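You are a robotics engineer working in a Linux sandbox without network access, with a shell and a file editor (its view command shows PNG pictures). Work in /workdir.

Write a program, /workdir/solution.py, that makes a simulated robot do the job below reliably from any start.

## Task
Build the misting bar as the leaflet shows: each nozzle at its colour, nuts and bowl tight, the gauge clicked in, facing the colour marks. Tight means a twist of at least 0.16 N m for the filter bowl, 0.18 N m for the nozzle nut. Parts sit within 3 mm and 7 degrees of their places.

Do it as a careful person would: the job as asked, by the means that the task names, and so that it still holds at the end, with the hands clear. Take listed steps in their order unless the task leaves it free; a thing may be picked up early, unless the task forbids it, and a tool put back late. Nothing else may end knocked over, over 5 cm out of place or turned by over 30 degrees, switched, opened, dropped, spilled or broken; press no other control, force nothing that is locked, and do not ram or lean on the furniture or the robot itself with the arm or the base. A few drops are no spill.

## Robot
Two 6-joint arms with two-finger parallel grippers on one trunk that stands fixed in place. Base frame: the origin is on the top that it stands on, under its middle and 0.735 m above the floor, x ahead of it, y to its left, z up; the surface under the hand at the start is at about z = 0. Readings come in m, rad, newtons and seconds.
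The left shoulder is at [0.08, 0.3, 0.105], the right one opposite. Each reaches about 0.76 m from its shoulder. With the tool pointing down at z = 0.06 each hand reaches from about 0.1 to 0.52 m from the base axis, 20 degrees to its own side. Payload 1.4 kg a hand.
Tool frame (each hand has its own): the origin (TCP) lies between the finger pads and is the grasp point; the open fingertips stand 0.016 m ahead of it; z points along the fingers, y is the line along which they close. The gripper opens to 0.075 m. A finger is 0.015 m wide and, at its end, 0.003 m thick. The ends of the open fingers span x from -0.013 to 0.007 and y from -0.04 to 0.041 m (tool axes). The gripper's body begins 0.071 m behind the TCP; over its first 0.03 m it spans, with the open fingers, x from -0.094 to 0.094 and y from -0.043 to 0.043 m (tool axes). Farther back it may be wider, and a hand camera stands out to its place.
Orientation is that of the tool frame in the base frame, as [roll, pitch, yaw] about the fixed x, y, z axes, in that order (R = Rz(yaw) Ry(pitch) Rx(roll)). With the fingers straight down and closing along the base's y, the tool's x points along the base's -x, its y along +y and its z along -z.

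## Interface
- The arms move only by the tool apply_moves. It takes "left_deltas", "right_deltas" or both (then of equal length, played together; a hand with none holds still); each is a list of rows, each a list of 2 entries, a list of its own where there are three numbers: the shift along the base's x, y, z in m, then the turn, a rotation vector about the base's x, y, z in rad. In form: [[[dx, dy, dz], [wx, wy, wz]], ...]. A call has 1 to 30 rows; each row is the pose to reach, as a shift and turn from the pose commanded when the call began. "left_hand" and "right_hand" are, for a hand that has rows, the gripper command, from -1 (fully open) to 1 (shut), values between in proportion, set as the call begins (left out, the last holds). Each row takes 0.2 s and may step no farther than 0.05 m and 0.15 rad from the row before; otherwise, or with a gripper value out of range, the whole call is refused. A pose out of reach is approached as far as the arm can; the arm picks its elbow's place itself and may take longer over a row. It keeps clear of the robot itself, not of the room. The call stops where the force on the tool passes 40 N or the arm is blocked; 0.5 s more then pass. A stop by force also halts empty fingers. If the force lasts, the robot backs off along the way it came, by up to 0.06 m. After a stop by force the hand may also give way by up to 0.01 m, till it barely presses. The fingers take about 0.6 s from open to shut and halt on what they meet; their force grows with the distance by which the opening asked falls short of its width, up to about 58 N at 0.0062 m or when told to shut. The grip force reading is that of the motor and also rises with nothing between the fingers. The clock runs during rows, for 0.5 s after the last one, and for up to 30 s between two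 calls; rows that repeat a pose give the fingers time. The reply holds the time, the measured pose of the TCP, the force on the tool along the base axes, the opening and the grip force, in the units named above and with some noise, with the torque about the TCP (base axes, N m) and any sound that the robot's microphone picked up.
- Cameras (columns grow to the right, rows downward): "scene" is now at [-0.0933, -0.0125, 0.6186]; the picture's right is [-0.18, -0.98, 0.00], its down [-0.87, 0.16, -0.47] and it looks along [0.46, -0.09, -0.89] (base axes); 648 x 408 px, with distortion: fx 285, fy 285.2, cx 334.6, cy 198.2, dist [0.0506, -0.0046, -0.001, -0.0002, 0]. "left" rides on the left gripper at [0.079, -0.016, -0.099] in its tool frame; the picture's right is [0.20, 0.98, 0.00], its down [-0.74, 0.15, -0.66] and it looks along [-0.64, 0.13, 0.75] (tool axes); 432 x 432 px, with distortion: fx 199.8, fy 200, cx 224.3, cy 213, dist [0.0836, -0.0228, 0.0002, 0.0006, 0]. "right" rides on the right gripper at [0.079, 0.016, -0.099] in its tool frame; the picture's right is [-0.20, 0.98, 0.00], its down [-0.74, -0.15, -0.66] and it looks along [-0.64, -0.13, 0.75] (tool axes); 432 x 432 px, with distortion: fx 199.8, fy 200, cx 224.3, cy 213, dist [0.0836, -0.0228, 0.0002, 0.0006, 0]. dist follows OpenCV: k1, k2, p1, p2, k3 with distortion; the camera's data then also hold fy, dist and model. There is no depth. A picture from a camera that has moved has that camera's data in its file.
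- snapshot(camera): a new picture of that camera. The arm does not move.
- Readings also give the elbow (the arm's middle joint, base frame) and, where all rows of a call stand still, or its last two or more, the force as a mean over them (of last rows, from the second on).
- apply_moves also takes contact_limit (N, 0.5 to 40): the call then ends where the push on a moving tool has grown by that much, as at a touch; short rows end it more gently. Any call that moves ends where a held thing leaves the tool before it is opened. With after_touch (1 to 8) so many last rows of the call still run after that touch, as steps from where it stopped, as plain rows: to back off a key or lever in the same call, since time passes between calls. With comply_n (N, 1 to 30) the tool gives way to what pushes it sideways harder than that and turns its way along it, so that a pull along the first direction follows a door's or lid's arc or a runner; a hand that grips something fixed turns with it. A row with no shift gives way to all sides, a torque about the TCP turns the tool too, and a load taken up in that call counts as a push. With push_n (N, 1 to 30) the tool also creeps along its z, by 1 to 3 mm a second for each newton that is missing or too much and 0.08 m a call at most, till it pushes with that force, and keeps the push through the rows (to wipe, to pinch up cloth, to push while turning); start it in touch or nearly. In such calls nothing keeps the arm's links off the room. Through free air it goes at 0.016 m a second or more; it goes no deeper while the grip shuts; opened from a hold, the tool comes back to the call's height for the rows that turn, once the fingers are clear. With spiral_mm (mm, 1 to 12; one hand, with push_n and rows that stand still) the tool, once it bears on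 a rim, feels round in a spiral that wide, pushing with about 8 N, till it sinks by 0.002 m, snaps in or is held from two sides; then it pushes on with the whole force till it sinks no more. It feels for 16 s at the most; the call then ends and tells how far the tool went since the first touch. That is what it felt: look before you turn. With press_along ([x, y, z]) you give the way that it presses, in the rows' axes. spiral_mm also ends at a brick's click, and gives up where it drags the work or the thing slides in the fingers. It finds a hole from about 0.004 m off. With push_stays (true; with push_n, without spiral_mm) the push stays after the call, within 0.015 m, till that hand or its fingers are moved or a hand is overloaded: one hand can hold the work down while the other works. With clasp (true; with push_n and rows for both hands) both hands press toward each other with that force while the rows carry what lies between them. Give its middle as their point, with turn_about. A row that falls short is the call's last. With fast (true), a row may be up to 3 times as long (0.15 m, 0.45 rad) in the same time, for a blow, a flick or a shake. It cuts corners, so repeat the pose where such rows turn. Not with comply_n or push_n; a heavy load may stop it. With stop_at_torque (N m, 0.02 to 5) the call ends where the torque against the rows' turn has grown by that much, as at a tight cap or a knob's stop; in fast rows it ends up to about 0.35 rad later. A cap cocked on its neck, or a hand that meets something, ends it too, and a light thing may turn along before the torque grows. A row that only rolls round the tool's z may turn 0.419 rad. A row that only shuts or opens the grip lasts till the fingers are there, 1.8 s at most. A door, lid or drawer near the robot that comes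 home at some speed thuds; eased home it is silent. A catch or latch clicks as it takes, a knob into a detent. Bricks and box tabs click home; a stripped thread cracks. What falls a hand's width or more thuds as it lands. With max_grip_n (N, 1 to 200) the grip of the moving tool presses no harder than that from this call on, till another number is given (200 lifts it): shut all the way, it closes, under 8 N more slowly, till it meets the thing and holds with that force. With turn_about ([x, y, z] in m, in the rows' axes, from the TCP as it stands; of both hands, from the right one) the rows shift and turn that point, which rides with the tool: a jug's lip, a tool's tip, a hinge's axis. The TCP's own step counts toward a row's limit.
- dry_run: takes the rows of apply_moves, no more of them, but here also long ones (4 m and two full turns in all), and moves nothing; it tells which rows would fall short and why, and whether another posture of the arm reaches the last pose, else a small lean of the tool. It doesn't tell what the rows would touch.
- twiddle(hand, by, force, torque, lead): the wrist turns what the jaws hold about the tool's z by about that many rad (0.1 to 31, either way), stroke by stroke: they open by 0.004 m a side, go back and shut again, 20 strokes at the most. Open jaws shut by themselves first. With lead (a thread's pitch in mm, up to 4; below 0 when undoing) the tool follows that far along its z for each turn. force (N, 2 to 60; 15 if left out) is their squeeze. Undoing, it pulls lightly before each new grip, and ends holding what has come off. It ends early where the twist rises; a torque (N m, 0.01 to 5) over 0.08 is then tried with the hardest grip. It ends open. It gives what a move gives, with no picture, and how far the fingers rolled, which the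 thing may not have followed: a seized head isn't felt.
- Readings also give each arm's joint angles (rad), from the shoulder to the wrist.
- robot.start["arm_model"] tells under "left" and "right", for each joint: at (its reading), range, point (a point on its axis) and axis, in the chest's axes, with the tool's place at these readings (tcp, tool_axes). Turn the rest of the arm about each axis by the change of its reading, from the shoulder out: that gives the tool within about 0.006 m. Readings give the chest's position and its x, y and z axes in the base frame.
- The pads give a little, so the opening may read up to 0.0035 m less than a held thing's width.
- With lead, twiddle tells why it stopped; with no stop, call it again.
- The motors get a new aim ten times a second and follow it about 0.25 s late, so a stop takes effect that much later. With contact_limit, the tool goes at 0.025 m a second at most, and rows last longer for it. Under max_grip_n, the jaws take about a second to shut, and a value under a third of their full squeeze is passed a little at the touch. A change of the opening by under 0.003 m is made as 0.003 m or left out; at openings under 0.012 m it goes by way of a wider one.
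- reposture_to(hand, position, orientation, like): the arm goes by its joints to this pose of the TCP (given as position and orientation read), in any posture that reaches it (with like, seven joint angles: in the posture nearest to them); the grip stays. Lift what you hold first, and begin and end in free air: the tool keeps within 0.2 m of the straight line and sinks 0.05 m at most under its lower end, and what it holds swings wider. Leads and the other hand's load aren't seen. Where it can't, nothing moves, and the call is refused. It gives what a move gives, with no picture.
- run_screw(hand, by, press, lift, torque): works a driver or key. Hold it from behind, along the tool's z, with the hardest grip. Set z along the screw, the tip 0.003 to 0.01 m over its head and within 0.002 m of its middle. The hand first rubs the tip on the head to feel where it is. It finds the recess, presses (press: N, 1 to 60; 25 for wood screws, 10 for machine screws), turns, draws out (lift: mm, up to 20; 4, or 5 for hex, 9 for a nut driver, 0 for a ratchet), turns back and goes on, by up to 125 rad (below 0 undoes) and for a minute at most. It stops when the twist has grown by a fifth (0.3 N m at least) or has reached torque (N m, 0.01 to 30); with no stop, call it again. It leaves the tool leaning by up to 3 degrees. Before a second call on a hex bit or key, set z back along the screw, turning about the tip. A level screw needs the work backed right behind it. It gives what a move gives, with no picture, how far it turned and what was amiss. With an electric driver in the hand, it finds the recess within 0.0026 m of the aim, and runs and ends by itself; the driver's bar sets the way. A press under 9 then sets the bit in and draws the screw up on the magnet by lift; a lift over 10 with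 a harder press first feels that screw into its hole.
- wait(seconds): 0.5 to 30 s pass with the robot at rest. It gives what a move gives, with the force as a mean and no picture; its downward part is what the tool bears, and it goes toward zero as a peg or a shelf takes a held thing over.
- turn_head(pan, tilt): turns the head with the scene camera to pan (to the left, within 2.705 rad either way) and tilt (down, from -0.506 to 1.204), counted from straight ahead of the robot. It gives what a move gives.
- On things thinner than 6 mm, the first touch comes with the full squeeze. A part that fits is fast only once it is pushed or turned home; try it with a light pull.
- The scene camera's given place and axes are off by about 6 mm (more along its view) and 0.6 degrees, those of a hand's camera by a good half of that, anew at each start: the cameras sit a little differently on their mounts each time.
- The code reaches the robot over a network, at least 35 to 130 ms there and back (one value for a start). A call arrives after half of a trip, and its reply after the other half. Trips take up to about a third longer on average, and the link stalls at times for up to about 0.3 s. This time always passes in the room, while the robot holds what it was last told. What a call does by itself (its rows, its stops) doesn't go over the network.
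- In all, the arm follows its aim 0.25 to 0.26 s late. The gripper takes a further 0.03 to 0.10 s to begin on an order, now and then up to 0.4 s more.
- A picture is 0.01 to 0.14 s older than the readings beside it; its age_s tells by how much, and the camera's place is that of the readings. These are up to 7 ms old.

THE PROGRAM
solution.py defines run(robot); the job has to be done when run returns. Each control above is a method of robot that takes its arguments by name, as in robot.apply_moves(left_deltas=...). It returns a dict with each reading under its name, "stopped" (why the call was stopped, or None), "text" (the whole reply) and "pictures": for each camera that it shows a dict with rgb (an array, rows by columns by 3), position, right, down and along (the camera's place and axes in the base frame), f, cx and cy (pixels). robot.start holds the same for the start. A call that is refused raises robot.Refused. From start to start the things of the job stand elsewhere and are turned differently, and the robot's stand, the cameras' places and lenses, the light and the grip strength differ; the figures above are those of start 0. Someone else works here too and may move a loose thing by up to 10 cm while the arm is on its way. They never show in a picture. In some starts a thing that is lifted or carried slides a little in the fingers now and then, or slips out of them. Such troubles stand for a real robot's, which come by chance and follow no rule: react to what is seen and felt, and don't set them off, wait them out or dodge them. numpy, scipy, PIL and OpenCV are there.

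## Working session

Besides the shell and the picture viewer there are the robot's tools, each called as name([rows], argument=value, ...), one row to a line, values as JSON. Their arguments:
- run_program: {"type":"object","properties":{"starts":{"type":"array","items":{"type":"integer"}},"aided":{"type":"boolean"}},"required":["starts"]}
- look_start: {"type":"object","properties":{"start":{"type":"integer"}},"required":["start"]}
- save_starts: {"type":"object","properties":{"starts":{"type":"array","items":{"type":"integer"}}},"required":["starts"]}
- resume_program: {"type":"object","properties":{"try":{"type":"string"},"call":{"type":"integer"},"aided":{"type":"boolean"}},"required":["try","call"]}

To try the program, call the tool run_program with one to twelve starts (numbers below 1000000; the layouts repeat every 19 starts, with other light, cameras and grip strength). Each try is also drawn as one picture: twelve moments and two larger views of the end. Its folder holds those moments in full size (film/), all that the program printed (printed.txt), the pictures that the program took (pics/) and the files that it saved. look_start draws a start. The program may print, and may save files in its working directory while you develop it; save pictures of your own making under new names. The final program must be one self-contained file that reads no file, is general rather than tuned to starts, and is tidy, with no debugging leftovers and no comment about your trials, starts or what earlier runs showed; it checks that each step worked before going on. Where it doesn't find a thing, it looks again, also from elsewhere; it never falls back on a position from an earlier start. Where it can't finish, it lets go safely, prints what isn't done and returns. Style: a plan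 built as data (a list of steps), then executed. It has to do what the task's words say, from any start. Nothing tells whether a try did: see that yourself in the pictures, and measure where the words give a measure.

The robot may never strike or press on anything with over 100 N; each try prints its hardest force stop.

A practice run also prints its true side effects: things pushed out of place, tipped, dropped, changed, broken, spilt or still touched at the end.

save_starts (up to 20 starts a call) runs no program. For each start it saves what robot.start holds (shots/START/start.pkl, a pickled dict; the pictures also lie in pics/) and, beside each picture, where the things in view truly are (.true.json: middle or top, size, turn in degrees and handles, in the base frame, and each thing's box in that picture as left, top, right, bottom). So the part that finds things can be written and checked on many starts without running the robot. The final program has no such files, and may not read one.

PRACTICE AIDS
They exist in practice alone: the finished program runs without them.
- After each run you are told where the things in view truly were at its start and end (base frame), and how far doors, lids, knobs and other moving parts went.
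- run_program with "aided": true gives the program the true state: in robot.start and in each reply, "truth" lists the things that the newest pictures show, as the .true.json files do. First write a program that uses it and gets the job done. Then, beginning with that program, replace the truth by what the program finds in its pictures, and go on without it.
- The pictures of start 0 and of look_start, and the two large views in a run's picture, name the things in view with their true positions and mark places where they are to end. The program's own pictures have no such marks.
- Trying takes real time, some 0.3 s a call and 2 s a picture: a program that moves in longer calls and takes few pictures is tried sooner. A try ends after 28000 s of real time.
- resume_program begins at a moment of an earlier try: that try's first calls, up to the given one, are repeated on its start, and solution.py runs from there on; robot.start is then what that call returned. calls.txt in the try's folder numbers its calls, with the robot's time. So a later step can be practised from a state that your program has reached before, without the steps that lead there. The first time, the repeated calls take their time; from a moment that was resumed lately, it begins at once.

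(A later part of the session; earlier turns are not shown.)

```bash
cd /workdir; cat src/m8_bench.py src/m9_scout.py
```

```text
from m7_plan import *  # dev
from devtrace import *  # dev

# ---------------------------------------------------------------- what the cameras tell of the bench

KIT = {SCREEN: 1, BOWL: 1, STRAINER: 4, NUT: 4, GAUGE: 1, **{kind: 1 for kind in NOZZLES.values()}}


def wood_gains(rgb):
    """Channel gains that give the board's wood its usual colour, or None if too little of it shows."""
    pixels = rgb[::4, ::4].reshape(-1, 3) + 1.0
    red, blue = np.log(pixels[:, 0] / pixels[:, 1]), np.log(pixels[:, 1] / pixels[:, 2])
    wood = (red > 0.13) & (red < 0.36) & (blue > 0.2) & (blue < 0.6) & (pixels[:, 1] > 60)
    return COLOURS[MATERIAL["wood"]] / np.median(pixels[wood], 0) if wood.sum() > 300 else None


def find_bar(view):
    """The bar and the colours of its marks from the filter's end on, found by the row of marks; or None."""
    size = np.array(view.image.shape[1::-1])
    patch = Patch(view, [], size / 2, size / 2 - 2, 1.0)
    spots = []
    for colour in MARKS:
        count, _, stats, centres = cv2.connectedComponentsWithStats(np.uint8(patch.density(colour) > 8))
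        spots += [(colour, view.at_height(patch.uv[0, 0] + centres[i], 19.4 * MM))
                  for i in range(1, count) if stats[i, cv2.CC_STAT_AREA] > 12]
    best, best_quality = None, 0.3
    for (_, first), (_, last) in itertools.permutations(spots, 2):
        if abs(norm(first - last) + PORT_Y[-1] * MM) > 0.015:
            continue
        places = np.linspace(first, last, 4)
        row = [min(spots, key=lambda s: norm(s[1] - place)) for place in places]
        marks = tuple(colour for colour, _ in row)
        if len(set(marks)) == 4 and norm(np.array([p for _, p in row]) - places, axis=1).max() < 0.012:
            R = about(Z, np.arctan2(-(first - last)[0], (first - last)[1]))
            bar = Body(bar_model(marks), Pose(places.mean(0) - R @ np.array([-35.4, np.mean(PORT_Y), 19.4]) * MM, R))
            fit = fit_body(bar, [view], [Body(board_model(), bar.pose)], stiffness([0.01, 0.01, 1e-5, 1e-4, 1e-4, 0.1]))
            if fit.quality > best_quality:
                best, best_quality = (bar, marks), fit.quality
    return best


def prior_about(point, origin, sigmas, R):
    """Information matrix for a pose at origin whose standard deviations hold at another point, along the axes R."""
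    lever = np.eye(6)
    lever[:3, 3:] = np.cross(np.eye(3), point - origin).T
    return lever.T @ stiffness(sigmas, R) @ lever


class Bench:
    """The fixed things, the loose parts, and the looking that keeps them up to date."""

    def __init__(self, robot, arms):
        self.robot, self.arms = robot, arms
        self.gains = {camera: [] for camera in ("scene", *SIDE)}
        self.parts, self.fixtures, self.backdrop = [], [Body(stand_model(), Pose())], []
        self.bar = self.board = self.marks = self.landmark = self.finder = None
        self.phantoms, self.floor, self.looks = [], 0.075, 0
        self._terrain = None, None
        self.lenses = {arm: self.view(arm.hand, robot.start["pictures"][arm.hand]) for arm in arms}

    def view(self, camera, picture):
        gains = wood_gains(picture["rgb"])
        if gains is not None and len(self.gains[camera]) < 15:
            self.gains[camera].append(gains)
        return View(picture, np.median(self.gains[camera], 0) if self.gains[camera] else 1.0)

    def lay_out(self, bar, marks):
        self.bar, self.marks, self.board = bar, marks, Body(board_model(), bar.pose)
        self.fixtures += [bar, self.board, Body(surroundings_model(), bar.pose)]
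        self.backdrop = [Body(backdrop_model(), bar.pose)]
        self.move_bar(bar.pose)

    def move_bar(self, pose):
        """Sets the bar's pose, and with it the poses of the parts on it."""
        self.bar.pose = pose
        fitted = [part for part in self.parts if part.seat]
        for part in fitted:
            part.pose = pose @ part.seat
        pieces = self.board.model.pieces + self.bar.model.pieces_at(self.board.pose.inv @ pose)
        self.landmark = Body(Model(pieces), self.board.pose)
        self.finder = Finder(Terrain([self.board, self.bar] + fitted), self.board)

    def world(self, but=None):
        return self.fixtures + self.backdrop + [part for part in self.parts if part is not but]

    def terrain(self, but=None):
        bodies = [body for body in self.world(but) if body not in self.backdrop]
        key = [self.floor] + [(body, body.pose) for body in bodies]
        if key != self._terrain[0]:
            corner = self.board.pose(np.array([TABLE_X[1], TABLE_Y[1], 0]) * MM)
            self._terrain = key, Terrain(bodies, [(corner, normal) for normal in self.board.pose.R.T[:2]], self.floor)
        return self._terrain[1]

    def overview(self, picture=None):
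        """A picture from the head."""
        view = self.view("scene", picture or self.robot.snapshot(camera="scene")["pictures"]["scene"])
        view.robot = [Body(limb_model(arm.hand, arm.q, True), Pose()) for arm in self.arms]
        return view

    def look(self, arm):
        """A picture from a hand, with the camera's pose as the calibration has it."""
        view = self.view(arm.hand, self.robot.snapshot(camera=arm.hand)["pictures"][arm.hand])
        q = inverse(arm.hand, view.pose @ arm.rig.mount.inv)
        if abs(q - arm.q).max() < 0.02:
            arm.q = q
        self.looks += 1
        view.arm, view.links, view.number = arm, arm.links, self.looks
        view.robot = [Body(hand_model(arm.width), Pose())] + [
            Body(limb_model(each.hand, each.q, each is not arm), Pose()) for each in self.arms]
        self.seat(view)
        keep(view)  # dev
        return view

    @staticmethod
    def seat(view):
        view.pose, view.robot[0].pose = view.arm.rig.camera(view.links), view.arm.rig.tool(view.links)

    def sight_fingers(self, view):
        arm, fingers = view.arm, view.robot[0]
        anchor = fingers.pose
        if not arm.finger_sightings:
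            shift, middle = view.best_shift(fingers, [self.landmark], 10)
            fingers.pose = anchor.shifted((view.ray(middle + shift) - view.ray(middle)) * 0.125)
        fit = fit_body(fingers, [view], [self.landmark], stiffness([0.003] * 3 + [0.002] * 3), anchor=anchor)
        if fit.quality > 0.5:
            R = view.pose.R
            arm.finger_sightings[view.number] = view.pose.inv(fingers.pose.p), R.T @ fit.information[:3, :3] @ R

    def calibrate(self, arm, views, search=0, sigmas=(0.008,) * 3 + (0.05,) * 3):
        """Fits the arm's calibration to what its views show of the bar, the board and its own open fingers."""
        others = [b for b in self.world() if b not in (self.bar, self.board)]
        for view in views:
            self.seat(view)
            if self.floor:
                self.sight_fingers(view)
            fit = fit_camera(view, self.landmark, others, search, sigmas)
            arm.sightings.pop(view.number, None)
            if fit.quality > 0.4 and fit.count > 100:
                arm.sightings[view.number] = view.links, view.pose, fit.information
            shot(view, [self.landmark], f"cal {fit.quality:.2f} {fit.count}")  # dev
        if arm.sightings:
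            misses = arm.rig.solve(list(arm.sightings.values()), list(arm.finger_sightings.values()))
            log("cal", arm.hand, f"{fit.quality:.2f}", fit.count, misses[-1:].round(1), len(misses), (misses > 5).sum(), misses.round(1) if len(views) > 1 else "")  # dev
        for view in views:
            self.seat(view)

    def sight(self, body, view, hiding=()):
        """The bar or the board as this view has it, which takes out what is left of the arm's errors; or None."""
        seen = Body(body.model, body.pose)
        world = [b for b in self.world() if b is not body] + list(hiding)
        prior = prior_about(view.arm.tool.p, body.pose.p, (0.002, 0.002, 0.001, 0.003, 0.003, 0.005), np.eye(3))
        fit = fit_body(seen, [view], world, prior, (6, 4, 3, 2), gap=3.0)
        point = body.pose.inv(view.arm.tool.p)  # dev
        log("   sight %.2f" % fit.quality, fit.count, mm(seen.pose(point) - body.pose(point)), (rotvec(seen.pose.R @ body.pose.R.T) / DEG).round(2))  # dev
        return seen if fit.quality > 0.45 else None

    def sharpness(self, arm, cameras, points):
        """How well each camera pose would show each point, from 0 to 1."""
        lens = self.lenses[arm]
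        if not lens.robot:
            lens.robot, lens.pose = [Body(hand_model(arm.OPEN), arm.rig.mount.inv)], Pose()
            grid = np.stack(np.meshgrid(*(np.arange(0, n, 4) for n in lens.image.shape[1::-1])), -1)
            free = lens.cast(lens.robot, lens.ray(grid.reshape(-1, 2)))[1].reshape(grid.shape[:2]) < 0
            lens.margin = cv2.distanceTransform(np.pad(np.uint8(free), 1), cv2.DIST_L2, 3)[1:-1, 1:-1]
        columns = []
        for some in np.array_split(points, len(points) // 40 + 1):
            local = cameras.inv(some)
            cell = np.clip(lens.pixel(local) / 4, 0, np.array(lens.margin.shape[::-1]) - 1).astype(int)
            far = norm(local, axis=-1)
            steep = (cameras.p[:, None, 2] - some[:, 2]) / far
            columns.append(np.float32(np.clip((lens.margin[cell[..., 1], cell[..., 0]] - 2) / 5, 0, 1)
                                      * np.clip((0.42 - far) / 0.2, 0, 1) * np.clip((steep - 0.35) / 0.35, 0, 1)))
        return np.hstack(columns)

    def sides(self, middle, views, world):
        """The views that show a point clearly, the nearest first."""
        def clear(view):
            ray = middle - view.pose.p
            return (ray @ view.pose.axis > 0.05 and norm(ray) < 0.45 and view.inside(view.pixel(middle), 15)
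                    and view.cast(world + view.robot, unit(ray)[None])[0][0] > norm(ray) - 0.012)
        return sorted(filter(clear, views), key=lambda view: norm(middle - view.pose.p))

    def missing(self):
        held = [arm.part for arm in self.arms if arm.part]
        return [kind for kind, count in KIT.items() if sum(p.kind is kind for p in self.parts + held) < count]

    def audit(self, view):
        """Forgets the parts that the view plainly shows to be gone, and looks in it for those that are missing."""
        for part in list(self.parts):
            if norm(part.middle - view.pose.p) < 0.28 and exposure(view, part, self.world()) > 0.8:
                evidence = judge(part, [view], self.world())[1]
                if evidence < -0.3:
                    self.parts.remove(part)
                    shot(view, [part], f"gone {evidence:.2f}", part.middle)  # dev
                    compare(f"GONE {evidence:.2f}", part)  # dev
        if self.missing():
            self.discover([view])

    def discover(self, views, earlier=()):
        """Adds the parts of the kit that are not yet known and that these views show. Returns the doubtful finds."""
        leads = [(norm(middle - view.pose.p) + 0.2 * (self.finder.ground.under(middle) > 0.015), view, middle, kinds)
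                 for view in views for middle, kinds in self.finder.blobs(self.missing(), view, self.world())]
        tried, doubtful = [], []
        for _, view, middle, kinds in sorted(leads, key=lambda lead: lead[0]):
            kinds = [kind for kind in kinds if kind in self.missing()]
            if not kinds or sum(norm(middle - place) < 0.02 for place in tried) > 1:
                continue
            sides = self.sides(middle, [*views, *earlier], self.world())
            if view not in sides or any(part.model.distance(part.pose.inv(middle)[None])[0] < 0.004 for part in self.parts):
                continue
            tried.append(middle)
            part = self.finder.identify(kinds, middle, [view] + [v for v in sides if v is not view][:2], self.world())
            if part and all(norm(part.middle - other.middle) > 0.012 for other in self.parts + self.phantoms):
                (self.parts if part.sure >= 1 else doubtful).append(part)
                shot(view, [part], f"found {part.kind.name} {part.sure:.2f}", part.middle)  # dev
                compare(f"found {part.sure:.2f}", part)  # dev
        return sorted((part for part in doubtful if part.kind in self.missing()), key=lambda part: -part.sure)

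    def spots(self, part, count):
        """Free places on the board for putting the part down, spread over the reach of both arms."""
        grid = self.board.pose(np.array(list(itertools.product(range(-160, 125, 20), range(-410, 395, 20), [9]))) * MM)
        disc = np.concatenate([r * about(Z, np.arange(20) * np.pi / 10)[:, :, 0] for r in np.linspace(0, 1, 7)])
        under = [self.terrain(part).under(grid[:, None] + disc * (part.model.girth + margin)) for margin in (0.008, 0.03)]
        reach = np.array([norm((grid - shoulder(hand))[:, :2], axis=1) for hand in SIDE])
        free = (under[0].min(1) > 0.008) & (under[1].max(1) < 0.01) & (abs(reach.min(0) - 0.28) < 0.1)
        grid, reach = grid[free], reach[:, free]
        if not len(grid):
            return grid
        chosen = [reach.max(0).argmin(), (norm(grid - part.middle, axis=1) + abs(reach.min(0) - 0.27)).argmin()]
        while len(chosen) < count:
            chosen.append((norm(grid[:, None] - grid[chosen], axis=-1).min(1) - 0.15 * norm(grid - part.middle, axis=1)).argmax())
        return grid[chosen]

    def waystations(self, part):
        """Where the part may be put down on its way: first standing or in its holes, then lying."""
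        kind, standing, lying = part.kind, [], []
        for mouth, foot in zip(kind.sockets, self.finder.sockets(kind)):
            if all(norm(other.pose.p - foot) > 0.015 for other in self.parts if other is not part):
                hole = Hole(self.board, np.array(mouth) * MM, min(kind.sunk * MM, 0.011))
                standing += [Station(Pose(foot, about(Z, yaw * DEG)), cost=1.2, hole=hole)
                             for yaw in range(0, 1 if kind.round else 360, 15)]
        for (tip, slack), (rank, spot) in itertools.product(kind.parkings, enumerate(self.spots(part, 8))):
            for yaw in range(0, 360 if tip else 1, 30) if rank < 3 or not tip else ():
                R = about(Z, yaw * DEG) @ about(Y, tip * DEG)
                pose = self.finder.ground.settled(kind.model, Pose(spot - R @ kind.model.centre, R))
                (lying if tip else standing).append(Station(pose, slack=slack * DEG, cost=1.5 if tip else 0.8))
        return standing, lying
from m8_bench import *  # dev

# ---------------------------------------------------------------- moving about and looking for things

class Scout:
    """Takes the hands from place to place and to where their cameras show what is needed."""

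    def __init__(self, robot):
        self.robot = robot
        self.arms = [Arm(robot, hand) for hand in SIDE]
        self.bench, self.planner = Bench(robot, self.arms), Planner(self.arms)
        self.lookouts = {arm: self.postures(arm.hand) for arm in self.arms}
        S.bench = self.bench  # dev

    def postures(self, hand, count=5000):
        """A stock of postures with the hand above everything on the bench."""
        swing, reach, height, tilt, lean, roll = self.planner.random.uniform(
            (-1.5, 0.1, 0.11, -0.3, -0.4, -1.9), (1.6, 0.56, 0.24, 0.9, 0.4, 1.9), (count, 6)).T
        facing = about(Z, SIDE[hand] * swing)
        place = shoulder(hand) * [1, 1, 0] + facing[:, :, 0] * reach[:, None] + np.outer(height, Z)
        q = inverse(hand, Pose(place, facing @ about(Y, -tilt) @ about(X, lean) @ about(Z, roll) @ DOWN))
        return q[joint_room(q) > 0.12]

    @staticmethod
    def load(arm):
        return arm.in_hand(arm.part.model.points[::2]) if arm.part else None

    @staticmethod
    def check(arm, stopped=None):
        """Raises a setback if the arm has lost what it held or was stopped."""
        if arm.part and (stopped and "left" in stopped or arm.width < arm.holding - 0.006):
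            name, arm.part = arm.part.kind.name, None
            raise Setback(f"the {name} slipped out of the fingers", arm.tool.p)
        if stopped:
            raise Setback(f"the {arm.hand} arm was stopped: {stopped}")

    def make_way(self, arm, postures, distance):
        """Sends the other arm aside if it is nearer than this to any of these postures of the arm."""
        other = self.arms[arm is self.arms[0]]
        if self.planner.apart(arm, postures, other, other.q).min() < distance:
            q = self.lookouts[other]
            apart = np.min([self.planner.apart(other, q, arm, each) for each in postures], 0)
            self.retire(other, 6 * np.minimum(apart, distance + 0.06))

    def retire(self, arm, worth=0.0):
        """Takes the arm to a nearby posture high up on its own side."""
        q = self.lookouts[arm]
        place = forward(arm.hand, q).p
        score = worth + np.minimum(place[:, 1] * SIDE[arm.hand], 0.3) + 2 * np.minimum(place[:, 2], 0.16) - 0.1 * abs(q - arm.q).max(1)
        order = np.argsort(-score)[:400]
        if not arm.aim_known:
            arm.anchor()
        terrain, load = self.bench.terrain(), self.load(arm)
        for goal in q[order[self.planner.room(arm, q[order], arm.width, terrain, load) > 0.016]][:4]:
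            route = self.planner.route(arm, goal, arm.width, terrain, load)
            if route is not None:
                return self.check(arm, arm.follow(route, 0.9))
        raise Setback(f"the {arm.hand} arm cannot get out of the way")

    def travel(self, arm, goal, width=None):
        """Takes the arm to these joint angles by a clear way, after sending the other arm aside if need be."""
        if not arm.aim_known:
            arm.anchor()
        for distance in (0.05, 0.14):
            self.make_way(arm, np.linspace(arm.q, goal, 7), distance)
            route = self.planner.route(arm, goal, max(width or 0, arm.width), self.bench.terrain(), self.load(arm))
            if route is not None:
                return self.check(arm, arm.follow(route, 0.9, width=width))
        raise Setback(f"no clear way for the {arm.hand} arm")

    def look_from_best(self, worths):
        """Takes a picture from the clear lookout that is worth most, less the way there; None if there is none."""
        offers, most = [], max(worth.max() for worth in worths.values())
        for arm, worth in worths.items():
            q = self.lookouts[arm]
            score = worth - 0.06 * most * abs(q - arm.q).max(1)
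            order = np.argsort(-score)[:200]
            room = self.planner.room(arm, q[order], arm.OPEN, self.bench.terrain(), others=False)
            offers += [(score[i], arm, q[i]) for i in order[(room > 0.016) & (worth[order] > 0)][:2]]
        for _, arm, q in sorted(offers, key=lambda offer: -offer[0]):
            try:
                self.travel(arm, q, arm.OPEN)
                return self.bench.look(arm)
            except Setback as setback:
                print(setback)
        return None

    def look_at(self, point, unlike=(), arms=None):
        """A close picture of a point, from another side than these views."""
        worths = {}
        for arm in arms or self.arms:
            cameras = arm.rig.camera(self.lookouts[arm])
            worths[arm] = self.bench.sharpness(arm, cameras, point[None])[:, 0] * (1.3 - 2 * norm(cameras.p - point, axis=1))
            for view in unlike:
                worths[arm] *= np.clip(angle_between(cameras.p - point, view.pose.p - point) / (45 * DEG), 0.05, 1)
        return self.look_from_best(worths)

    def spot_bar(self, picture=None):
        """The bar and its marks as the head sees them, after moving the arms and the head if need be."""
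        found = find_bar(self.bench.overview(picture))
        for pan, tilt, swing in ((0, 1.1, 0.1), (0.45, 1.0, -0.2), (-0.3, 1.0, 0.4), (0.2, 0.85, 0.1)):
            if found:
                break
            for arm in self.arms:
                if self.bench.bar:
                    self.retire(arm, -abs(self.lookouts[arm][:, :2] - [-swing, -0.3]).sum(1))
                else:
                    arm.anchor(np.array([-swing / 2, -0.2, 1.75, 1.0, np.pi / 2, 0.0]))
            self.robot.turn_head(pan=pan, tilt=tilt)
            found = find_bar(self.bench.overview())
        if not found:
            raise Setback("the bar is not in sight", bar_moved=True)
        log("bar", mm(found[0].pose.p), rotvec(found[0].pose.R) / DEG, found[1])  # dev
        return found

    def follow_bar(self):
        """Finds the bar again on its board, first from the head and then from close by."""
        bench, views = self.bench, []
        for arm in self.arms:
            self.retire(arm)
        bench.move_bar(self.spot_bar()[0].pose)
        for _ in range(2):
            views += filter(None, [self.look_at(bench.bar.pose(np.array([-0.02, 0, 0.05])), views,
                                                [arm for arm in self.arms if not arm.part])])
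        bar = Body(bench.bar.model, bench.bar.pose)
        fit = fit_body(bar, views, bench.world(), stiffness([0.01, 0.01, 1e-5, 1e-4, 1e-4, 0.1]), (14, 10, 6, 4, 3, 2))
        if fit.quality > 0.45:
            bench.move_bar(bar.pose)

    def ground(self):
        """Points all over the table where a part may lie, and how likely each is."""
        grid = np.array(list(itertools.product(range(-400, 200, 30), range(-470, 510, 30), [15]))) * MM
        ground = self.bench.board.pose(grid)
        free = Terrain(self.bench.fixtures).under(ground) < 0.03
        return ground[free], np.where((grid[free, 0] > -0.26) & (abs(grid[free, 1]) < 0.48), 1.0, 0.15)

    def shown(self, view, ground):
        """How well the view shows each point of the ground."""
        rays = ground - view.pose.p
        open_ = view.cast(self.bench.world() + view.robot, unit(rays))[0] > norm(rays, axis=1) - 0.015
        return self.bench.sharpness(view.arm, view.pose[None], ground)[0] * open_

    def novelty(self, arm, views):
        """How unlike the postures of these views each lookout is."""
        novelty = np.ones(len(self.lookouts[arm]))
        for view in views:
            if view.arm is arm:
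                off = (self.lookouts[arm] - view.links) / [0.6, 0.8, 0.8, 0.6, 0.5, 1.2]
                novelty *= 1 - 0.9 * np.exp(-(off**2).sum(1))
        return novelty

    def survey(self):
        """Calibrates each arm on the bar, then looks over the whole bench for the parts."""
        bench = self.bench
        bench.lay_out(*self.spot_bar(self.robot.start["pictures"]["scene"]))
        along_bar = bench.bar.pose(np.array(list(itertools.product((-35, 10), range(-190, 190, 30), [50]))) * MM)
        views, (ground, unseen) = [], self.ground()
        for arm in self.arms:
            q = self.lookouts[arm]
            cameras, height = arm.rig.camera(q), forward(arm.hand, q).p[:, 2]
            of_bar, of_ground = (bench.sharpness(arm, cameras, points) for points in (along_bar, ground))
            own = np.clip(0.6 + 4 * SIDE[arm.hand] * ground[:, 1], 0, 1)
            for _ in range(14):
                if len(arm.sightings) < 5:
                    worth = of_bar.mean(1) * (height > (0.125 if arm.sightings else 0.17)) * self.novelty(arm, views)
                else:
                    worth = of_ground @ np.float32(unseen * own) * self.novelty(arm, views)
                    if worth.max() < 4:
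                        break
                view = self.look_from_best({arm: worth})
                if view:
                    views.append(view)
                    bench.calibrate(arm, [view], 32 if len(arm.sightings) < 3 else 12)
                    unseen *= 1 - self.shown(view, ground)
            bench.calibrate(arm, [view for view in views if view.arm is arm])
            if len(arm.sightings) < 4:
                raise Setback(f"the {arm.hand} arm could not be calibrated")
            log("rig", arm.rig.x[:6] / DEG, mm(arm.rig.x[6:12]), arm.rig.x[12:15] / DEG, mm(arm.rig.x[15:18]))  # dev
        self.search(KIT, ground, unseen, views, bench.discover(views), 10)
        bench.floor = 0.0

    def search(self, kinds, ground, unseen, views, doubtful, looks):
        """Looks at doubtful finds and at the unseen ground until no part of these kinds is missing."""
        bench, examined = self.bench, []
        sight = functools.lru_cache(None)(lambda arm: bench.sharpness(arm, arm.rig.camera(self.lookouts[arm]), ground))
        for _ in range(looks):
            wanted = [kind for kind in bench.missing() if kind in kinds]
            log("missing", [k.name for k in wanted], len(doubtful))  # dev
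            if not wanted:
                return
            doubtful = [part for part in doubtful
                        if part.kind in wanted and sum(norm(part.middle - place) < 0.02 for place in examined) < 2]
            if doubtful:
                examined.append(doubtful.pop(0).middle)
                view = self.look_at(examined[-1], bench.sides(examined[-1], views, bench.world())[:2])
            else:
                view = self.look_from_best({arm: sight(arm) @ np.float32(unseen) * self.novelty(arm, views)
                                            for arm in self.arms})
            if view:
                unseen = unseen * (1 - 0.9 * self.shown(view, ground))
                doubtful = bench.discover([view], views) + doubtful
                views = views[-20:] + [view]

    def search_again(self, kind, place=None):
        """Looks for a part that has gone missing, first around the place where it was last seen."""
        ground, unseen = self.ground()
        if place is not None:
            unseen = unseen * (0.1 + 1 / (1 + (norm((ground - place)[:, :2], axis=1) / 0.09) ** 4))
        self.search([kind], ground, unseen, [], [], 30)
```

```bash
cd /workdir; cat src/ma_hands.py src/mb_job.py
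```

```text
from m9_scout import *  # dev

# ---------------------------------------------------------------- taking and putting parts

PAD = np.array([0.001, 0, 0.01])


def moved_with(kind, tool, before, after):
    """The tool pose that holds a part at the pose after as this one holds it at the pose before."""
    centre = before.inv(tool(PAD))[2] * Z
    turn = turn_onto(before.axis, after.axis) if kind.round else after.R @ before.R.T
    return tool.turned(turn, before(centre)).shifted(after(centre) - before(centre))


class Handler(Scout):
    """Picks parts up, checks how they sit in the fingers, and puts them down or into holes."""

    @staticmethod
    def above(arm, tool, lift, rise):
        """Joint angles of the tool lifted straight up as far as it goes, and swung up to the whole rise."""
        path = arm.line(tool, tool.shifted(lift * Z))
        if not len(path):
            raise Setback(f"the {arm.hand} arm cannot reach that far")
        return np.vstack([arm.rig.swung(path[-1], PAD, tool(PAD)[2] + rise), path[::-1]])

    def withdraw(self, arm, rise):
        """Takes the hand straight up."""
        tool = arm.tool
        if tool.p[2] > 0.07:
            self.check(arm, arm.swing(PAD, tool(PAD)[2] + rise, 0.008))
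        else:
            self.check(arm, arm.follow(self.above(arm, tool, min(rise, 0.025), rise)[::-1], 0.2))

    def recheck(self, part, view):
        """Brings a part's pose up to date from a close view; a setback if it is no longer where it was."""
        bench, before, middle = self.bench, part.pose, part.middle
        world = bench.world(part)
        if bench.finder.follow_up(part, view, world) < 1.2:
            shot(view, [part], f"doubt {part.sure:.2f}", part.middle)  # dev
            again = bench.finder.identify([part.kind], middle, [view], world, 0.02)
            if again and again.sure > part.sure:
                part.pose, part.sure, part.perch = again.pose, again.sure, None
        shot(view, [part], f"recheck {part.sure:.2f}", part.middle)  # dev
        compare(f"recheck {part.sure:.2f}", part)  # dev
        if part.sure < 0.7:
            bench.parts.remove(part)
            bench.audit(view)
            raise Setback(f"the {part.kind.name} is not where it was", middle)
        bench.audit(view)
        turn = angle_between(part.pose.axis, before.axis) if part.kind.round else norm(part.pose.minus(before)[3:])
        if norm(part.middle - middle) > 0.009 or turn > 12 * DEG or part not in bench.parts:
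            raise Setback(f"the {part.kind.name} has moved", middle)

    def pick(self, arm, part, tool, width):
        """Takes the part with the tool at this pose, as corrected by two last looks, and lifts it."""
        bench, kind = self.bench, part.kind
        opening, planned, before = min(width + 0.013, arm.OPEN), tool, part.pose
        self.travel(arm, self.above(arm, tool, 0.02, 0.035)[0], opening)
        view = bench.look(arm)
        bench.calibrate(arm, [view], sigmas=(0.002,) * 3 + (0.008,) * 3)
        self.recheck(part, view)
        tool = moved_with(kind, planned, before, part.pose)
        way = self.above(arm, tool, 0.02, 0.03)
        if self.planner.room(arm, way, opening, bench.terrain(part), others=False).min() < -0.003:
            raise Setback(f"there is no room for the fingers at the {kind.name}")
        self.check(arm, arm.follow(way[:-1], 0.2))
        view, seen = bench.look(arm), part.pose
        fit = bench.finder.refine(part, [view], bench.world(part), ((4, 3), (2, 2)))
        shot(view, [part], f"last {fit.quality:.2f} {fit.count}", part.middle)  # dev
        compare(f"last {fit.quality:.2f}", part)  # dev
        if fit.quality < 0.4:
            part.pose = seen
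        tool = moved_with(kind, planned, before, part.pose)
        arm.trim(PAD, tool(PAD), 0.0011, 2)
        left = arm.sink(PAD, tool(PAD)[2])
        log("pick at", mm(arm.tool(PAD) - tool(PAD)), (rotvec(arm.tool.R @ tool.R.T) / DEG).round(1))  # dev
        held = arm.tool.inv @ part.pose
        if left < 0.003:
            arm.grip(0, 4, max_grip_n=kind.squeeze)
        log("gripped", arm.width, width)  # dev
        if not -0.004 < arm.width - width < 0.003:
            arm.grip(opening)
            self.withdraw(arm, 0.03)
            raise Setback(f"the fingers missed the {kind.name}", part.middle)
        centre, spindle = held(held.inv(PAD)[2] * Z), held.R[:, 2 if kind.round else 0]
        held = held.turned(turn_onto(spindle, unit(spindle * [1, 0, 1])), centre).shifted(-Y * centre[1])
        arm.part, arm.in_hand, arm.as_gripped, arm.holding = part, held, held, arm.width
        bench.parts.remove(part)
        part.seat = part.perch = None
        self.withdraw(arm, 0.03)
        if not self.measure_hold(arm, bench.look(arm)):
            print(f"the {kind.name} is hard to see between the fingers")

    def measure_hold(self, arm, view):
        """Measures how the part sits between the fingers. Returns whether the picture showed it."""
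        self.check(arm)
        part, tool, world = arm.part, arm.tool, self.bench.world()
        turns = (0.015 if part.kind.round else 0.08, 0.12, 0.02)

        def fitted(start, anchor, shifts):
            part.pose = tool @ start
            prior = prior_about(tool(PAD), part.pose.p, shifts + turns, tool.R)
            fit = fit_body(part, [view], world, prior, (5, 3, 2, 2), tool @ anchor, 1.5)
            return fit.quality, tool.inv @ part.pose

        def apart(a, b):
            return norm(a(part.model.points) - b(part.model.points), axis=1).mean()

        quality, held = fitted(arm.in_hand, arm.as_gripped, (0.002, 0.0004, 0.001))
        if quality < 0.45 or apart(held, arm.in_hand) > 0.003:
            log("   doubt hold %.2f" % quality, mm(apart(held, arm.in_hand)))  # dev
            starts = [arm.in_hand.turned(about(Y, tip * DEG), PAD).shifted(np.array([x, 0, z]) * MM)
                      for tip in (-14, 0, 14) for x, z in ((0, 0), (-4, 0), (4, 0), (0, 5), (0, -4))]
            other, slid = max((fitted(start, start, (0.004, 0.0004, 0.004)) for start in starts), key=lambda f: f[0])
            if other > max(quality + 0.05, 0.4):
                quality, held, arm.as_gripped = other, slid, slid
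        change = held.minus(arm.in_hand)  # dev
        if quality > 0.35:
            arm.in_hand = held
        part.pose = tool @ arm.in_hand
        shot(view, [part], f"held {quality:.2f}", part.middle, 0.04)  # dev
        compare(f"held {quality:.2f} {mm(change[:3])} {(change[3:] / DEG).round(1)}", part)  # dev
        return quality > 0.35

    def let_go(self, arm, pose, rise=0.03):
        """Opens the fingers, notes that the part is now at this pose, and takes the hand up."""
        part, arm.part = arm.part, None
        arm.grip(min(arm.width + 0.013, arm.OPEN))
        part.pose = pose
        self.bench.parts.append(part)
        self.withdraw(arm, rise)
        return part

    def put_pose(self, arm, station):
        tool = self.planner.put_pose(arm, station, self.bench.terrain())
        if tool is None:
            raise Setback(f"the {arm.part.kind.name} cannot be put there as it is held")
        return tool

    def put_down(self, arm, station):
        """Sets the held part on the board."""
        bench, part = self.bench, arm.part
        self.travel(arm, self.above(arm, self.put_pose(arm, station), 0.015, 0.025)[0])
        view = bench.look(arm)
        self.measure_hold(arm, view)
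        tool = self.put_pose(arm, station)
        way = self.above(arm, tool, 0.015, 0.02)
        self.travel(arm, way[0])
        self.check(arm, arm.follow(way[:-1], 0.15))
        points = arm.in_hand(part.model.points)
        lowest = points[tool(points)[:, 2].argmin()]
        left = arm.sink(lowest, tool(lowest)[2] - 0.005, 1.0)
        log("put down", mm(left - 0.005), "tip %.0f" % (angle_between((arm.tool @ arm.in_hand).axis, Z) / DEG))  # dev
        self.check(arm)
        shift = (arm.tool @ arm.in_hand)(part.model.centre) - station.pose(part.model.centre)
        self.let_go(arm, station.pose.shifted(shift * [1, 1, 0]))

    def sight_hole(self, arm, hole):
        """Measures the held part and the hole in one picture. Returns the picture and the mouth's place."""
        view = self.bench.look(arm)
        self.measure_hold(arm, view)
        seen = self.bench.sight(hole.body, view, [arm.part])
        if hole.body is self.bench.bar and (seen is None or norm(seen.pose(hole.mouth) - hole.body.pose(hole.mouth)) > 0.006):
            raise Setback("the bar has moved", bar_moved=True)
        seen = seen or hole.body
        shot(view, [arm.part, seen], "hover", seen.pose(hole.mouth), 0.03, 256)  # dev
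        return view, seen.pose(hole.mouth)

    def line_up(self, arm, hole, height, offset, tolerance):
        """Hovers with the foot at this height over the hole, where a swing takes it in. Returns the mouth's place."""
        mouth = hole.body.pose(hole.mouth)
        for look in range(4):
            above = arm.tool(arm.in_hand.p)[2] - mouth[2] - height
            if abs(above) > 0.0015:
                self.check(arm, arm.swing(arm.in_hand.p, mouth[2] + height))
                arm.rest()
            mouth = self.sight_hole(arm, hole)[1]
            miss = arm.miss(arm.in_hand.p, mouth + offset)
            log("  line up", mm(miss), mm(arm.tool(arm.in_hand.p)[2] - mouth[2]), "tip %.1f" % (arm.part.tip / DEG))  # dev
            if norm(miss) < tolerance * (1 + look / 3) or look == 3:
                break
            arm.trim(arm.in_hand.p, mouth + offset, 0.7 * tolerance)
        return mouth

    def bring_over(self, arm, station):
        """Carries the held part over a hole, so that it comes upright as it swings down to the mouth."""
        hole = station.hole
        for _ in range(3):
            mouth = hole.body.pose(hole.mouth)
            tool = self.put_pose(arm, station)
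            landing = arm.line(tool, tool.shifted(hole.depth * Z))[-1]
            self.travel(arm, arm.rig.swung(landing, arm.in_hand.p, mouth[2] + hole.hovers[0] + 0.01))
            mouth = self.sight_hole(arm, hole)[1]
            landed = arm.rig.tool(arm.rig.swung(arm.links, arm.in_hand.p, mouth[2])) @ arm.in_hand
            turn = angle_between(landed.axis, Z) if arm.part.kind.round else norm(landed.minus(station.pose)[3:])
            log("  over", mm(landed.p - mouth), "turn %.1f" % (turn / DEG))  # dev
            if turn < 3 * DEG and norm(landed.p - mouth) < 0.007:
                return

    def enter(self, arm, station, needed):
        """Feeds the held part's foot into a hole, at least this deep, by tapping until it goes in."""
        hole = station.hole
        self.bring_over(arm, station)
        for height in hole.hovers[:-1]:
            self.line_up(arm, hole, height, np.zeros(3), 0.0015)
        for tap in range(9):
            offset = about(Z, 2.4 * tap) @ X * 0.0006 * np.sqrt(max(tap - 1, 0))
            mouth = self.line_up(arm, hole, hole.hovers[-1], offset, 0.0005)
            sunk = hole.depth + 0.001 - arm.sink(arm.in_hand.p, mouth[2] - hole.depth - 0.001)
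            log("  tap", tap, "sunk", mm(sunk), mm(arm.tool(arm.in_hand.p) - mouth), "bearing %.1f" % arm.bearing)  # dev
            self.check(arm)
            if sunk > needed:
                self.sight_hole(arm, hole)  # dev
                return
            view, mouth = self.sight_hole(arm, hole)
            foot = arm.tool(arm.in_hand.p)
            along = (foot - view.pose.p) * (mouth[2] - foot[2]) / (foot - view.pose.p)[2]
            log("  touch", mm(foot - mouth), mm(along))  # dev
            if norm(along) < 0.006 and len(hole.hovers) == 1:
                arm.in_hand = arm.as_gripped = arm.in_hand.shifted(along @ arm.tool.R)
        self.withdraw(arm, hole.hovers[0] + 0.01)
        raise Setback(f"the {arm.part.kind.name} does not go in")

    def set_aside(self, arm, station):
        """Leaves the held part at a station on its way."""
        if station.hole:
            self.enter(arm, station, 0.6 * station.hole.depth)
            self.let_go(arm, station.pose)
        else:
            self.put_down(arm, station)

    def fetch(self, part, goal, shunned):
        """Returns the arm that holds the part fit for the goal, after putting it down and taking it anew if need be."""
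        bench, grasps = self.bench, grasps_of(part.kind)
        for _ in range(6):
            source, ways = Station(part.pose), bench.waystations(part)
            legs = (self.planner.first_leg(part.kind, source, goal, ways, bench.terrain(part), shunned, leeway)
                    for leeway in (0.0, 1.0))
            arm, grasp, tool, station = next(filter(None, legs), [None] * 4)
            if arm is None:
                raise Setback(f"there is no way to take the {part.kind.name}", part.middle)
            log("--- leg", arm.hand, "tilt %.0f" % (grasps.tilt[grasp] / DEG), "style", grasps.style[grasp], "total %.1f" % S.total, arm.rig.joints(tool).round(2), "goal" if station is goal else (mm(station.pose.p), bool(station.hole)))  # dev
            shunned.append((arm, tool))
            self.pick(arm, part, tool, grasps.width[grasp])
            if station is goal:
                return arm
            self.set_aside(arm, station)
            shunned.clear()
        raise Setback(f"the {part.kind.name} does not come to lie as needed")

    def inspect(self, arm, part, seat):
        """Where a part that was left at this seat on the bar really is, in the bar's frame, as seen from two sides."""
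        bench = self.bench
        views = [bench.look(arm)]
        views += filter(None, [self.look_at(part.middle, views, [arm])])
        for view in views:
            seen = bench.sight(bench.bar, view)
            if seen is None:
                raise Setback("the bar has moved", bar_moved=True)
            view.carry(bench.bar.pose @ seen.pose.inv @ view.pose)
        fits = []
        for rise in (0, 0.004, 0.009):
            part.pose = bench.bar.pose @ seat.shifted(rise * Z)
            prior = stiffness((0.0015, 0.0015, 0.004, 0.06, 0.06, 0.2))
            fits.append((fit_body(part, views, bench.world(), prior, (5, 3, 2, 2), gap=1.5).quality - 10 * rise, part.pose))
        quality, part.pose = max(fits, key=lambda f: f[0])
        for view in views:  # dev
            shot(view, [part], f"inspect {quality:.2f}", part.middle)  # dev
        compare(f"inspect {quality:.2f} {mm((bench.bar.pose.inv @ part.pose).p - seat.p)}", part)  # dev
        if quality < 0.35:
            bench.parts.remove(part)
            bench.audit(views[-1])
            raise Setback(f"the {part.kind.name} is not in its place", part.middle)
        return bench.bar.pose.inv @ part.pose

    def screw(self, part, torque):
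        """Turns a part that rests on its thread, stroke by stroke, until it takes this torque."""
        bench = self.bench
        stroke = self.planner.stroke(part.kind, (bench.bar.pose @ part.seat).p - 0.003 * Z, bench.terrain(part))
        if stroke is None:
            raise Setback(f"there is no room to turn the {part.kind.name}")
        arm, width, tools = stroke
        opening = width + 0.014
        log("stroke", arm.hand, 5 * len(tools.p), "tilt %.0f" % (angle_between(tools.axis[0], -Z) / DEG))  # dev
        self.make_way(arm, arm.rig.joints(tools)[::6], 0.05)
        self.travel(arm, self.above(arm, tools[0], 0, 0.04)[0], opening)
        seen = bench.sight(bench.bar, bench.look(arm))
        if seen is None:
            raise Setback("the bar has moved", bar_moved=True)
        tools = tools.shifted(seen.pose(part.seat.p) - bench.bar.pose(part.seat.p))
        path = arm.rig.joints(tools)
        centre = tools[0].inv(seen.pose(part.seat.p))
        arm.follow(path[0], 0.2)
        for count in range(14):
            log("  at", mm(arm.tool(PAD) - tools[0](PAD)))  # dev
            arm.trim(PAD, tools[0](PAD), 0.002, 1)
            force = 12 if count < 9 else (12, 20, 30, 45, 58)[count - 9]  # dev
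            arm.grip(0, 3, max_grip_n=force)
            w = arm.width  # dev
            stopped = arm.follow(path, 1.0, (-2.5 * Z, centre))
            log("  stroke", count, force, w, arm.width, mm(arm.tool(PAD) - tools[-1](PAD)), "lag", ((arm.aim - arm.q) * 1e3).round(), arm.force, arm.moment, stopped)  # dev
            arm.grip(opening)
            view = bench.look(arm)  # dev
            fit_body(part, [view], bench.world(), stiffness((0.0005, 0.0005, 0.004, 0.02, 0.02, 0.2)), (5, 3, 2, 2))  # dev
            shot(view, [part], "turned", part.middle)  # dev
            compare("  ", part)  # dev
            arm.follow(path[::-1], 1.0)
        self.withdraw(arm, 0.04)
        return arm

    def push_home(self, arm, depth):
        """Pushes the held part down into its socket until it clicks."""
        q, foot, top = arm.q, arm.in_hand.p, arm.tool(arm.in_hand.p)[2]
        arm.grip(0, 2, max_grip_n=55)
        for force in (4, 8, 12, 16, 20, 25, 30, 35):
            tool = arm.tool
            arm.send(np.tile(arm.q + arm.strain(arm.q, -force * Z, foot), (2, 1)))
            log("  push", force, mm(arm.tool(foot)[2] - top), mm(arm.tool(foot) - tool(foot)), (rotvec(arm.tool.R @ tool.R.T) / DEG).round(1), arm.force)  # dev
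            self.bench.look(arm)  # dev
            compare("  ", arm.part, arm.tool @ arm.in_hand)  # dev
            if "click" in arm.text:
                break
        arm.rest()
from ma_hands import *  # dev

# ---------------------------------------------------------------- the plan and its execution

@dataclass(eq=False)
class Step:
    """One part to be fitted. Heights are those of its foot over the table, in mm.

    y: its port along the bar. mouth: where it enters. release: where it is let go. rest: where it then stays.
    hovers: the heights over the mouth at which it is lined up. tilt: how far the tool may lean from its axis.
    torque: the twist with which it is screwed down. pushed: whether it has to click in. under: the step beneath it."""
    name: str
    kind: Kind
    y: float
    mouth: float
    release: float
    rest: float
    hovers: tuple = (4,)
    tilt: float = 50
    torque: float = 0.0
    pushed: bool = False
    under: "Step" = None
    part: Part = None
    fastened: bool = False

    @property
    def seat(self):
        return Pose(np.array([0, self.y, self.rest]) * MM)

    def station(self, bench):
        centre = self.under.part.seat.p if self.under and self.under.kind is STRAINER and self.under.part else self.seat.p
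        hole = Hole(bench.bar, np.r_[centre[:2], self.mouth * MM], (self.mouth - self.release) * MM,
                    tuple(height * MM for height in self.hovers))
        return Station(bench.bar.pose @ Pose(hole.mouth - hole.depth * Z), hole.depth, tilt=self.tilt * DEG, gap=0.011, hole=hole)


def make_plan(marks):
    """The leaflet's steps in their order. marks: the colours of the marks from the filter's end on."""
    screen = Step("screen in the filter head", SCREEN, FILTER_Y, PORT_TOP, 69, 68.5)
    bowl = Step("bowl screwed over the screen", BOWL, FILTER_Y, PORT_TOP, 75, 75, (47, 6), 20, torque=0.3, under=screen)
    strainers = [Step(f"strainer in the {colour} port", STRAINER, y, PORT_TOP, 68, 62.5) for colour, y in zip(marks, PORT_Y)]
    nozzles = [Step(f"{colour} nozzle on its strainer", NOZZLES[colour], step.y, 83.2, 79.5, 79.5, tilt=55, under=step)
               for colour, step in zip(marks, strainers)]
    nuts = [Step(f"nut screwed over the {colour} nozzle", NUT, step.y, PORT_TOP, 75.5, 75.5, (35, 13), 25, torque=0.3, under=step)
            for colour, step in zip(marks, nozzles)]
    gauge = Step("gauge clicked in, facing the marks", GAUGE, GAUGE_Y, GAUGE_TOP, 66, 60.5, tilt=35, pushed=True)
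    return [screen, bowl, *strainers, *nozzles, *nuts, gauge]


class Job(Handler):
    """Carries the steps out, and tries each again from what the cameras show when it fails."""

    def __init__(self, robot):
        super().__init__(robot)
        self.plan, self.last_seen, self.shunned = [], None, []
        self.setbacks = {}

    def seated(self, step):
        return step.part in self.bench.parts and step.part.seat is not None

    def done(self, step):
        return self.seated(step) and (step.fastened or not (step.torque or step.pushed))

    def loose_part(self, step):
        """The loose part of the step's kind that lies best, looked for anew if none is known."""
        for search in (False, True):
            if search:
                self.search_again(step.kind, self.last_seen)
            parts = [part for part in self.bench.parts if part.kind is step.kind and not part.seat]
            if parts:
                goal = self.bench.bar.pose(step.seat.p)
                return min(parts, key=lambda part: norm(part.middle - goal) + 0.1 * part.tip)
        raise Setback(f"the {step.kind.name} is nowhere to be seen")

    def fit(self, step):
        """Brings a part to its seat and sees that it is there."""
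        bench, goal = self.bench, step.station(self.bench)
        arm = self.fetch(self.loose_part(step), goal, self.shunned)
        if step.pushed:
            self.enter(arm, goal, -0.002)
            self.push_home(arm, 0.014)
        else:
            self.enter(arm, goal, min(0.7 * goal.hole.depth, 0.005) - 0.003 * bool(step.torque))
        part = step.part = self.let_go(arm, bench.bar.pose @ step.seat, 0.035)
        step.fastened, part.perch = step.pushed, part.pose
        seat = self.inspect(arm, part, step.seat)
        if norm((seat.p - step.seat.p) * [1, 1, 0.3 if step.torque or step.pushed else 1]) > 0.0025 or part.tip > 7 * DEG:
            part.perch = part.pose
            raise Setback(f"the {step.kind.name} does not sit right", part.middle)
        part.seat = Pose(step.seat.p + np.clip(seat.p - step.seat.p, -0.0006, 0.0006) * [1, 1, 0])
        bench.move_bar(bench.bar.pose)

    def perform(self, step):
        if not self.seated(step):
            self.fit(step)
        if step.torque:
            arm = self.screw(step.part, step.torque)
            self.inspect(arm, step.part, step.seat)
            step.fastened = True

    def put_away(self, arm):
        """Sets down what the hand holds, at the first free place where it can."""
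        standing, lying = self.bench.waystations(arm.part)
        stations = [Station(each.pose, slack=slack) for slack in (10 * DEG, 45 * DEG, 90 * DEG)
                    for each in standing + lying if not each.hole]
        station = next((each for each in stations if self.planner.put_pose(arm, each, self.bench.terrain())), None)
        if station is None:
            raise Setback(f"there is no place to put the {arm.part.kind.name}")
        self.put_down(arm, station)

    def recover(self, setback):
        """Frees the hands and finds the bar again if it is in doubt."""
        self.last_seen = setback.place
        for arm in self.arms:
            if self.planner.room(arm, arm.links[None], arm.width, self.bench.terrain(), self.load(arm), False)[0] < 0.004:
                self.withdraw(arm, 0.035)
        if setback.bar_moved:
            self.follow_bar()
        for arm in self.arms:
            if arm.part:
                self.put_away(arm)

    def work(self):
        """Performs the first step that is not done, until all are or one keeps failing."""
        setback = None
        while step := next((step for step in self.plan if not self.done(step)), None):
            try:
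                if setback:
                    self.recover(setback)
                checkpoint(self, step)  # dev
                setback = None
                self.perform(step)
                self.shunned.clear()
            except Setback as error:
                setback = error
                log("!!!", error)  # dev
                print(f"{step.name}: {error}")
                self.setbacks[step] = self.setbacks.get(step, 0) + 1
                if self.setbacks[step] > 4:
                    return
```

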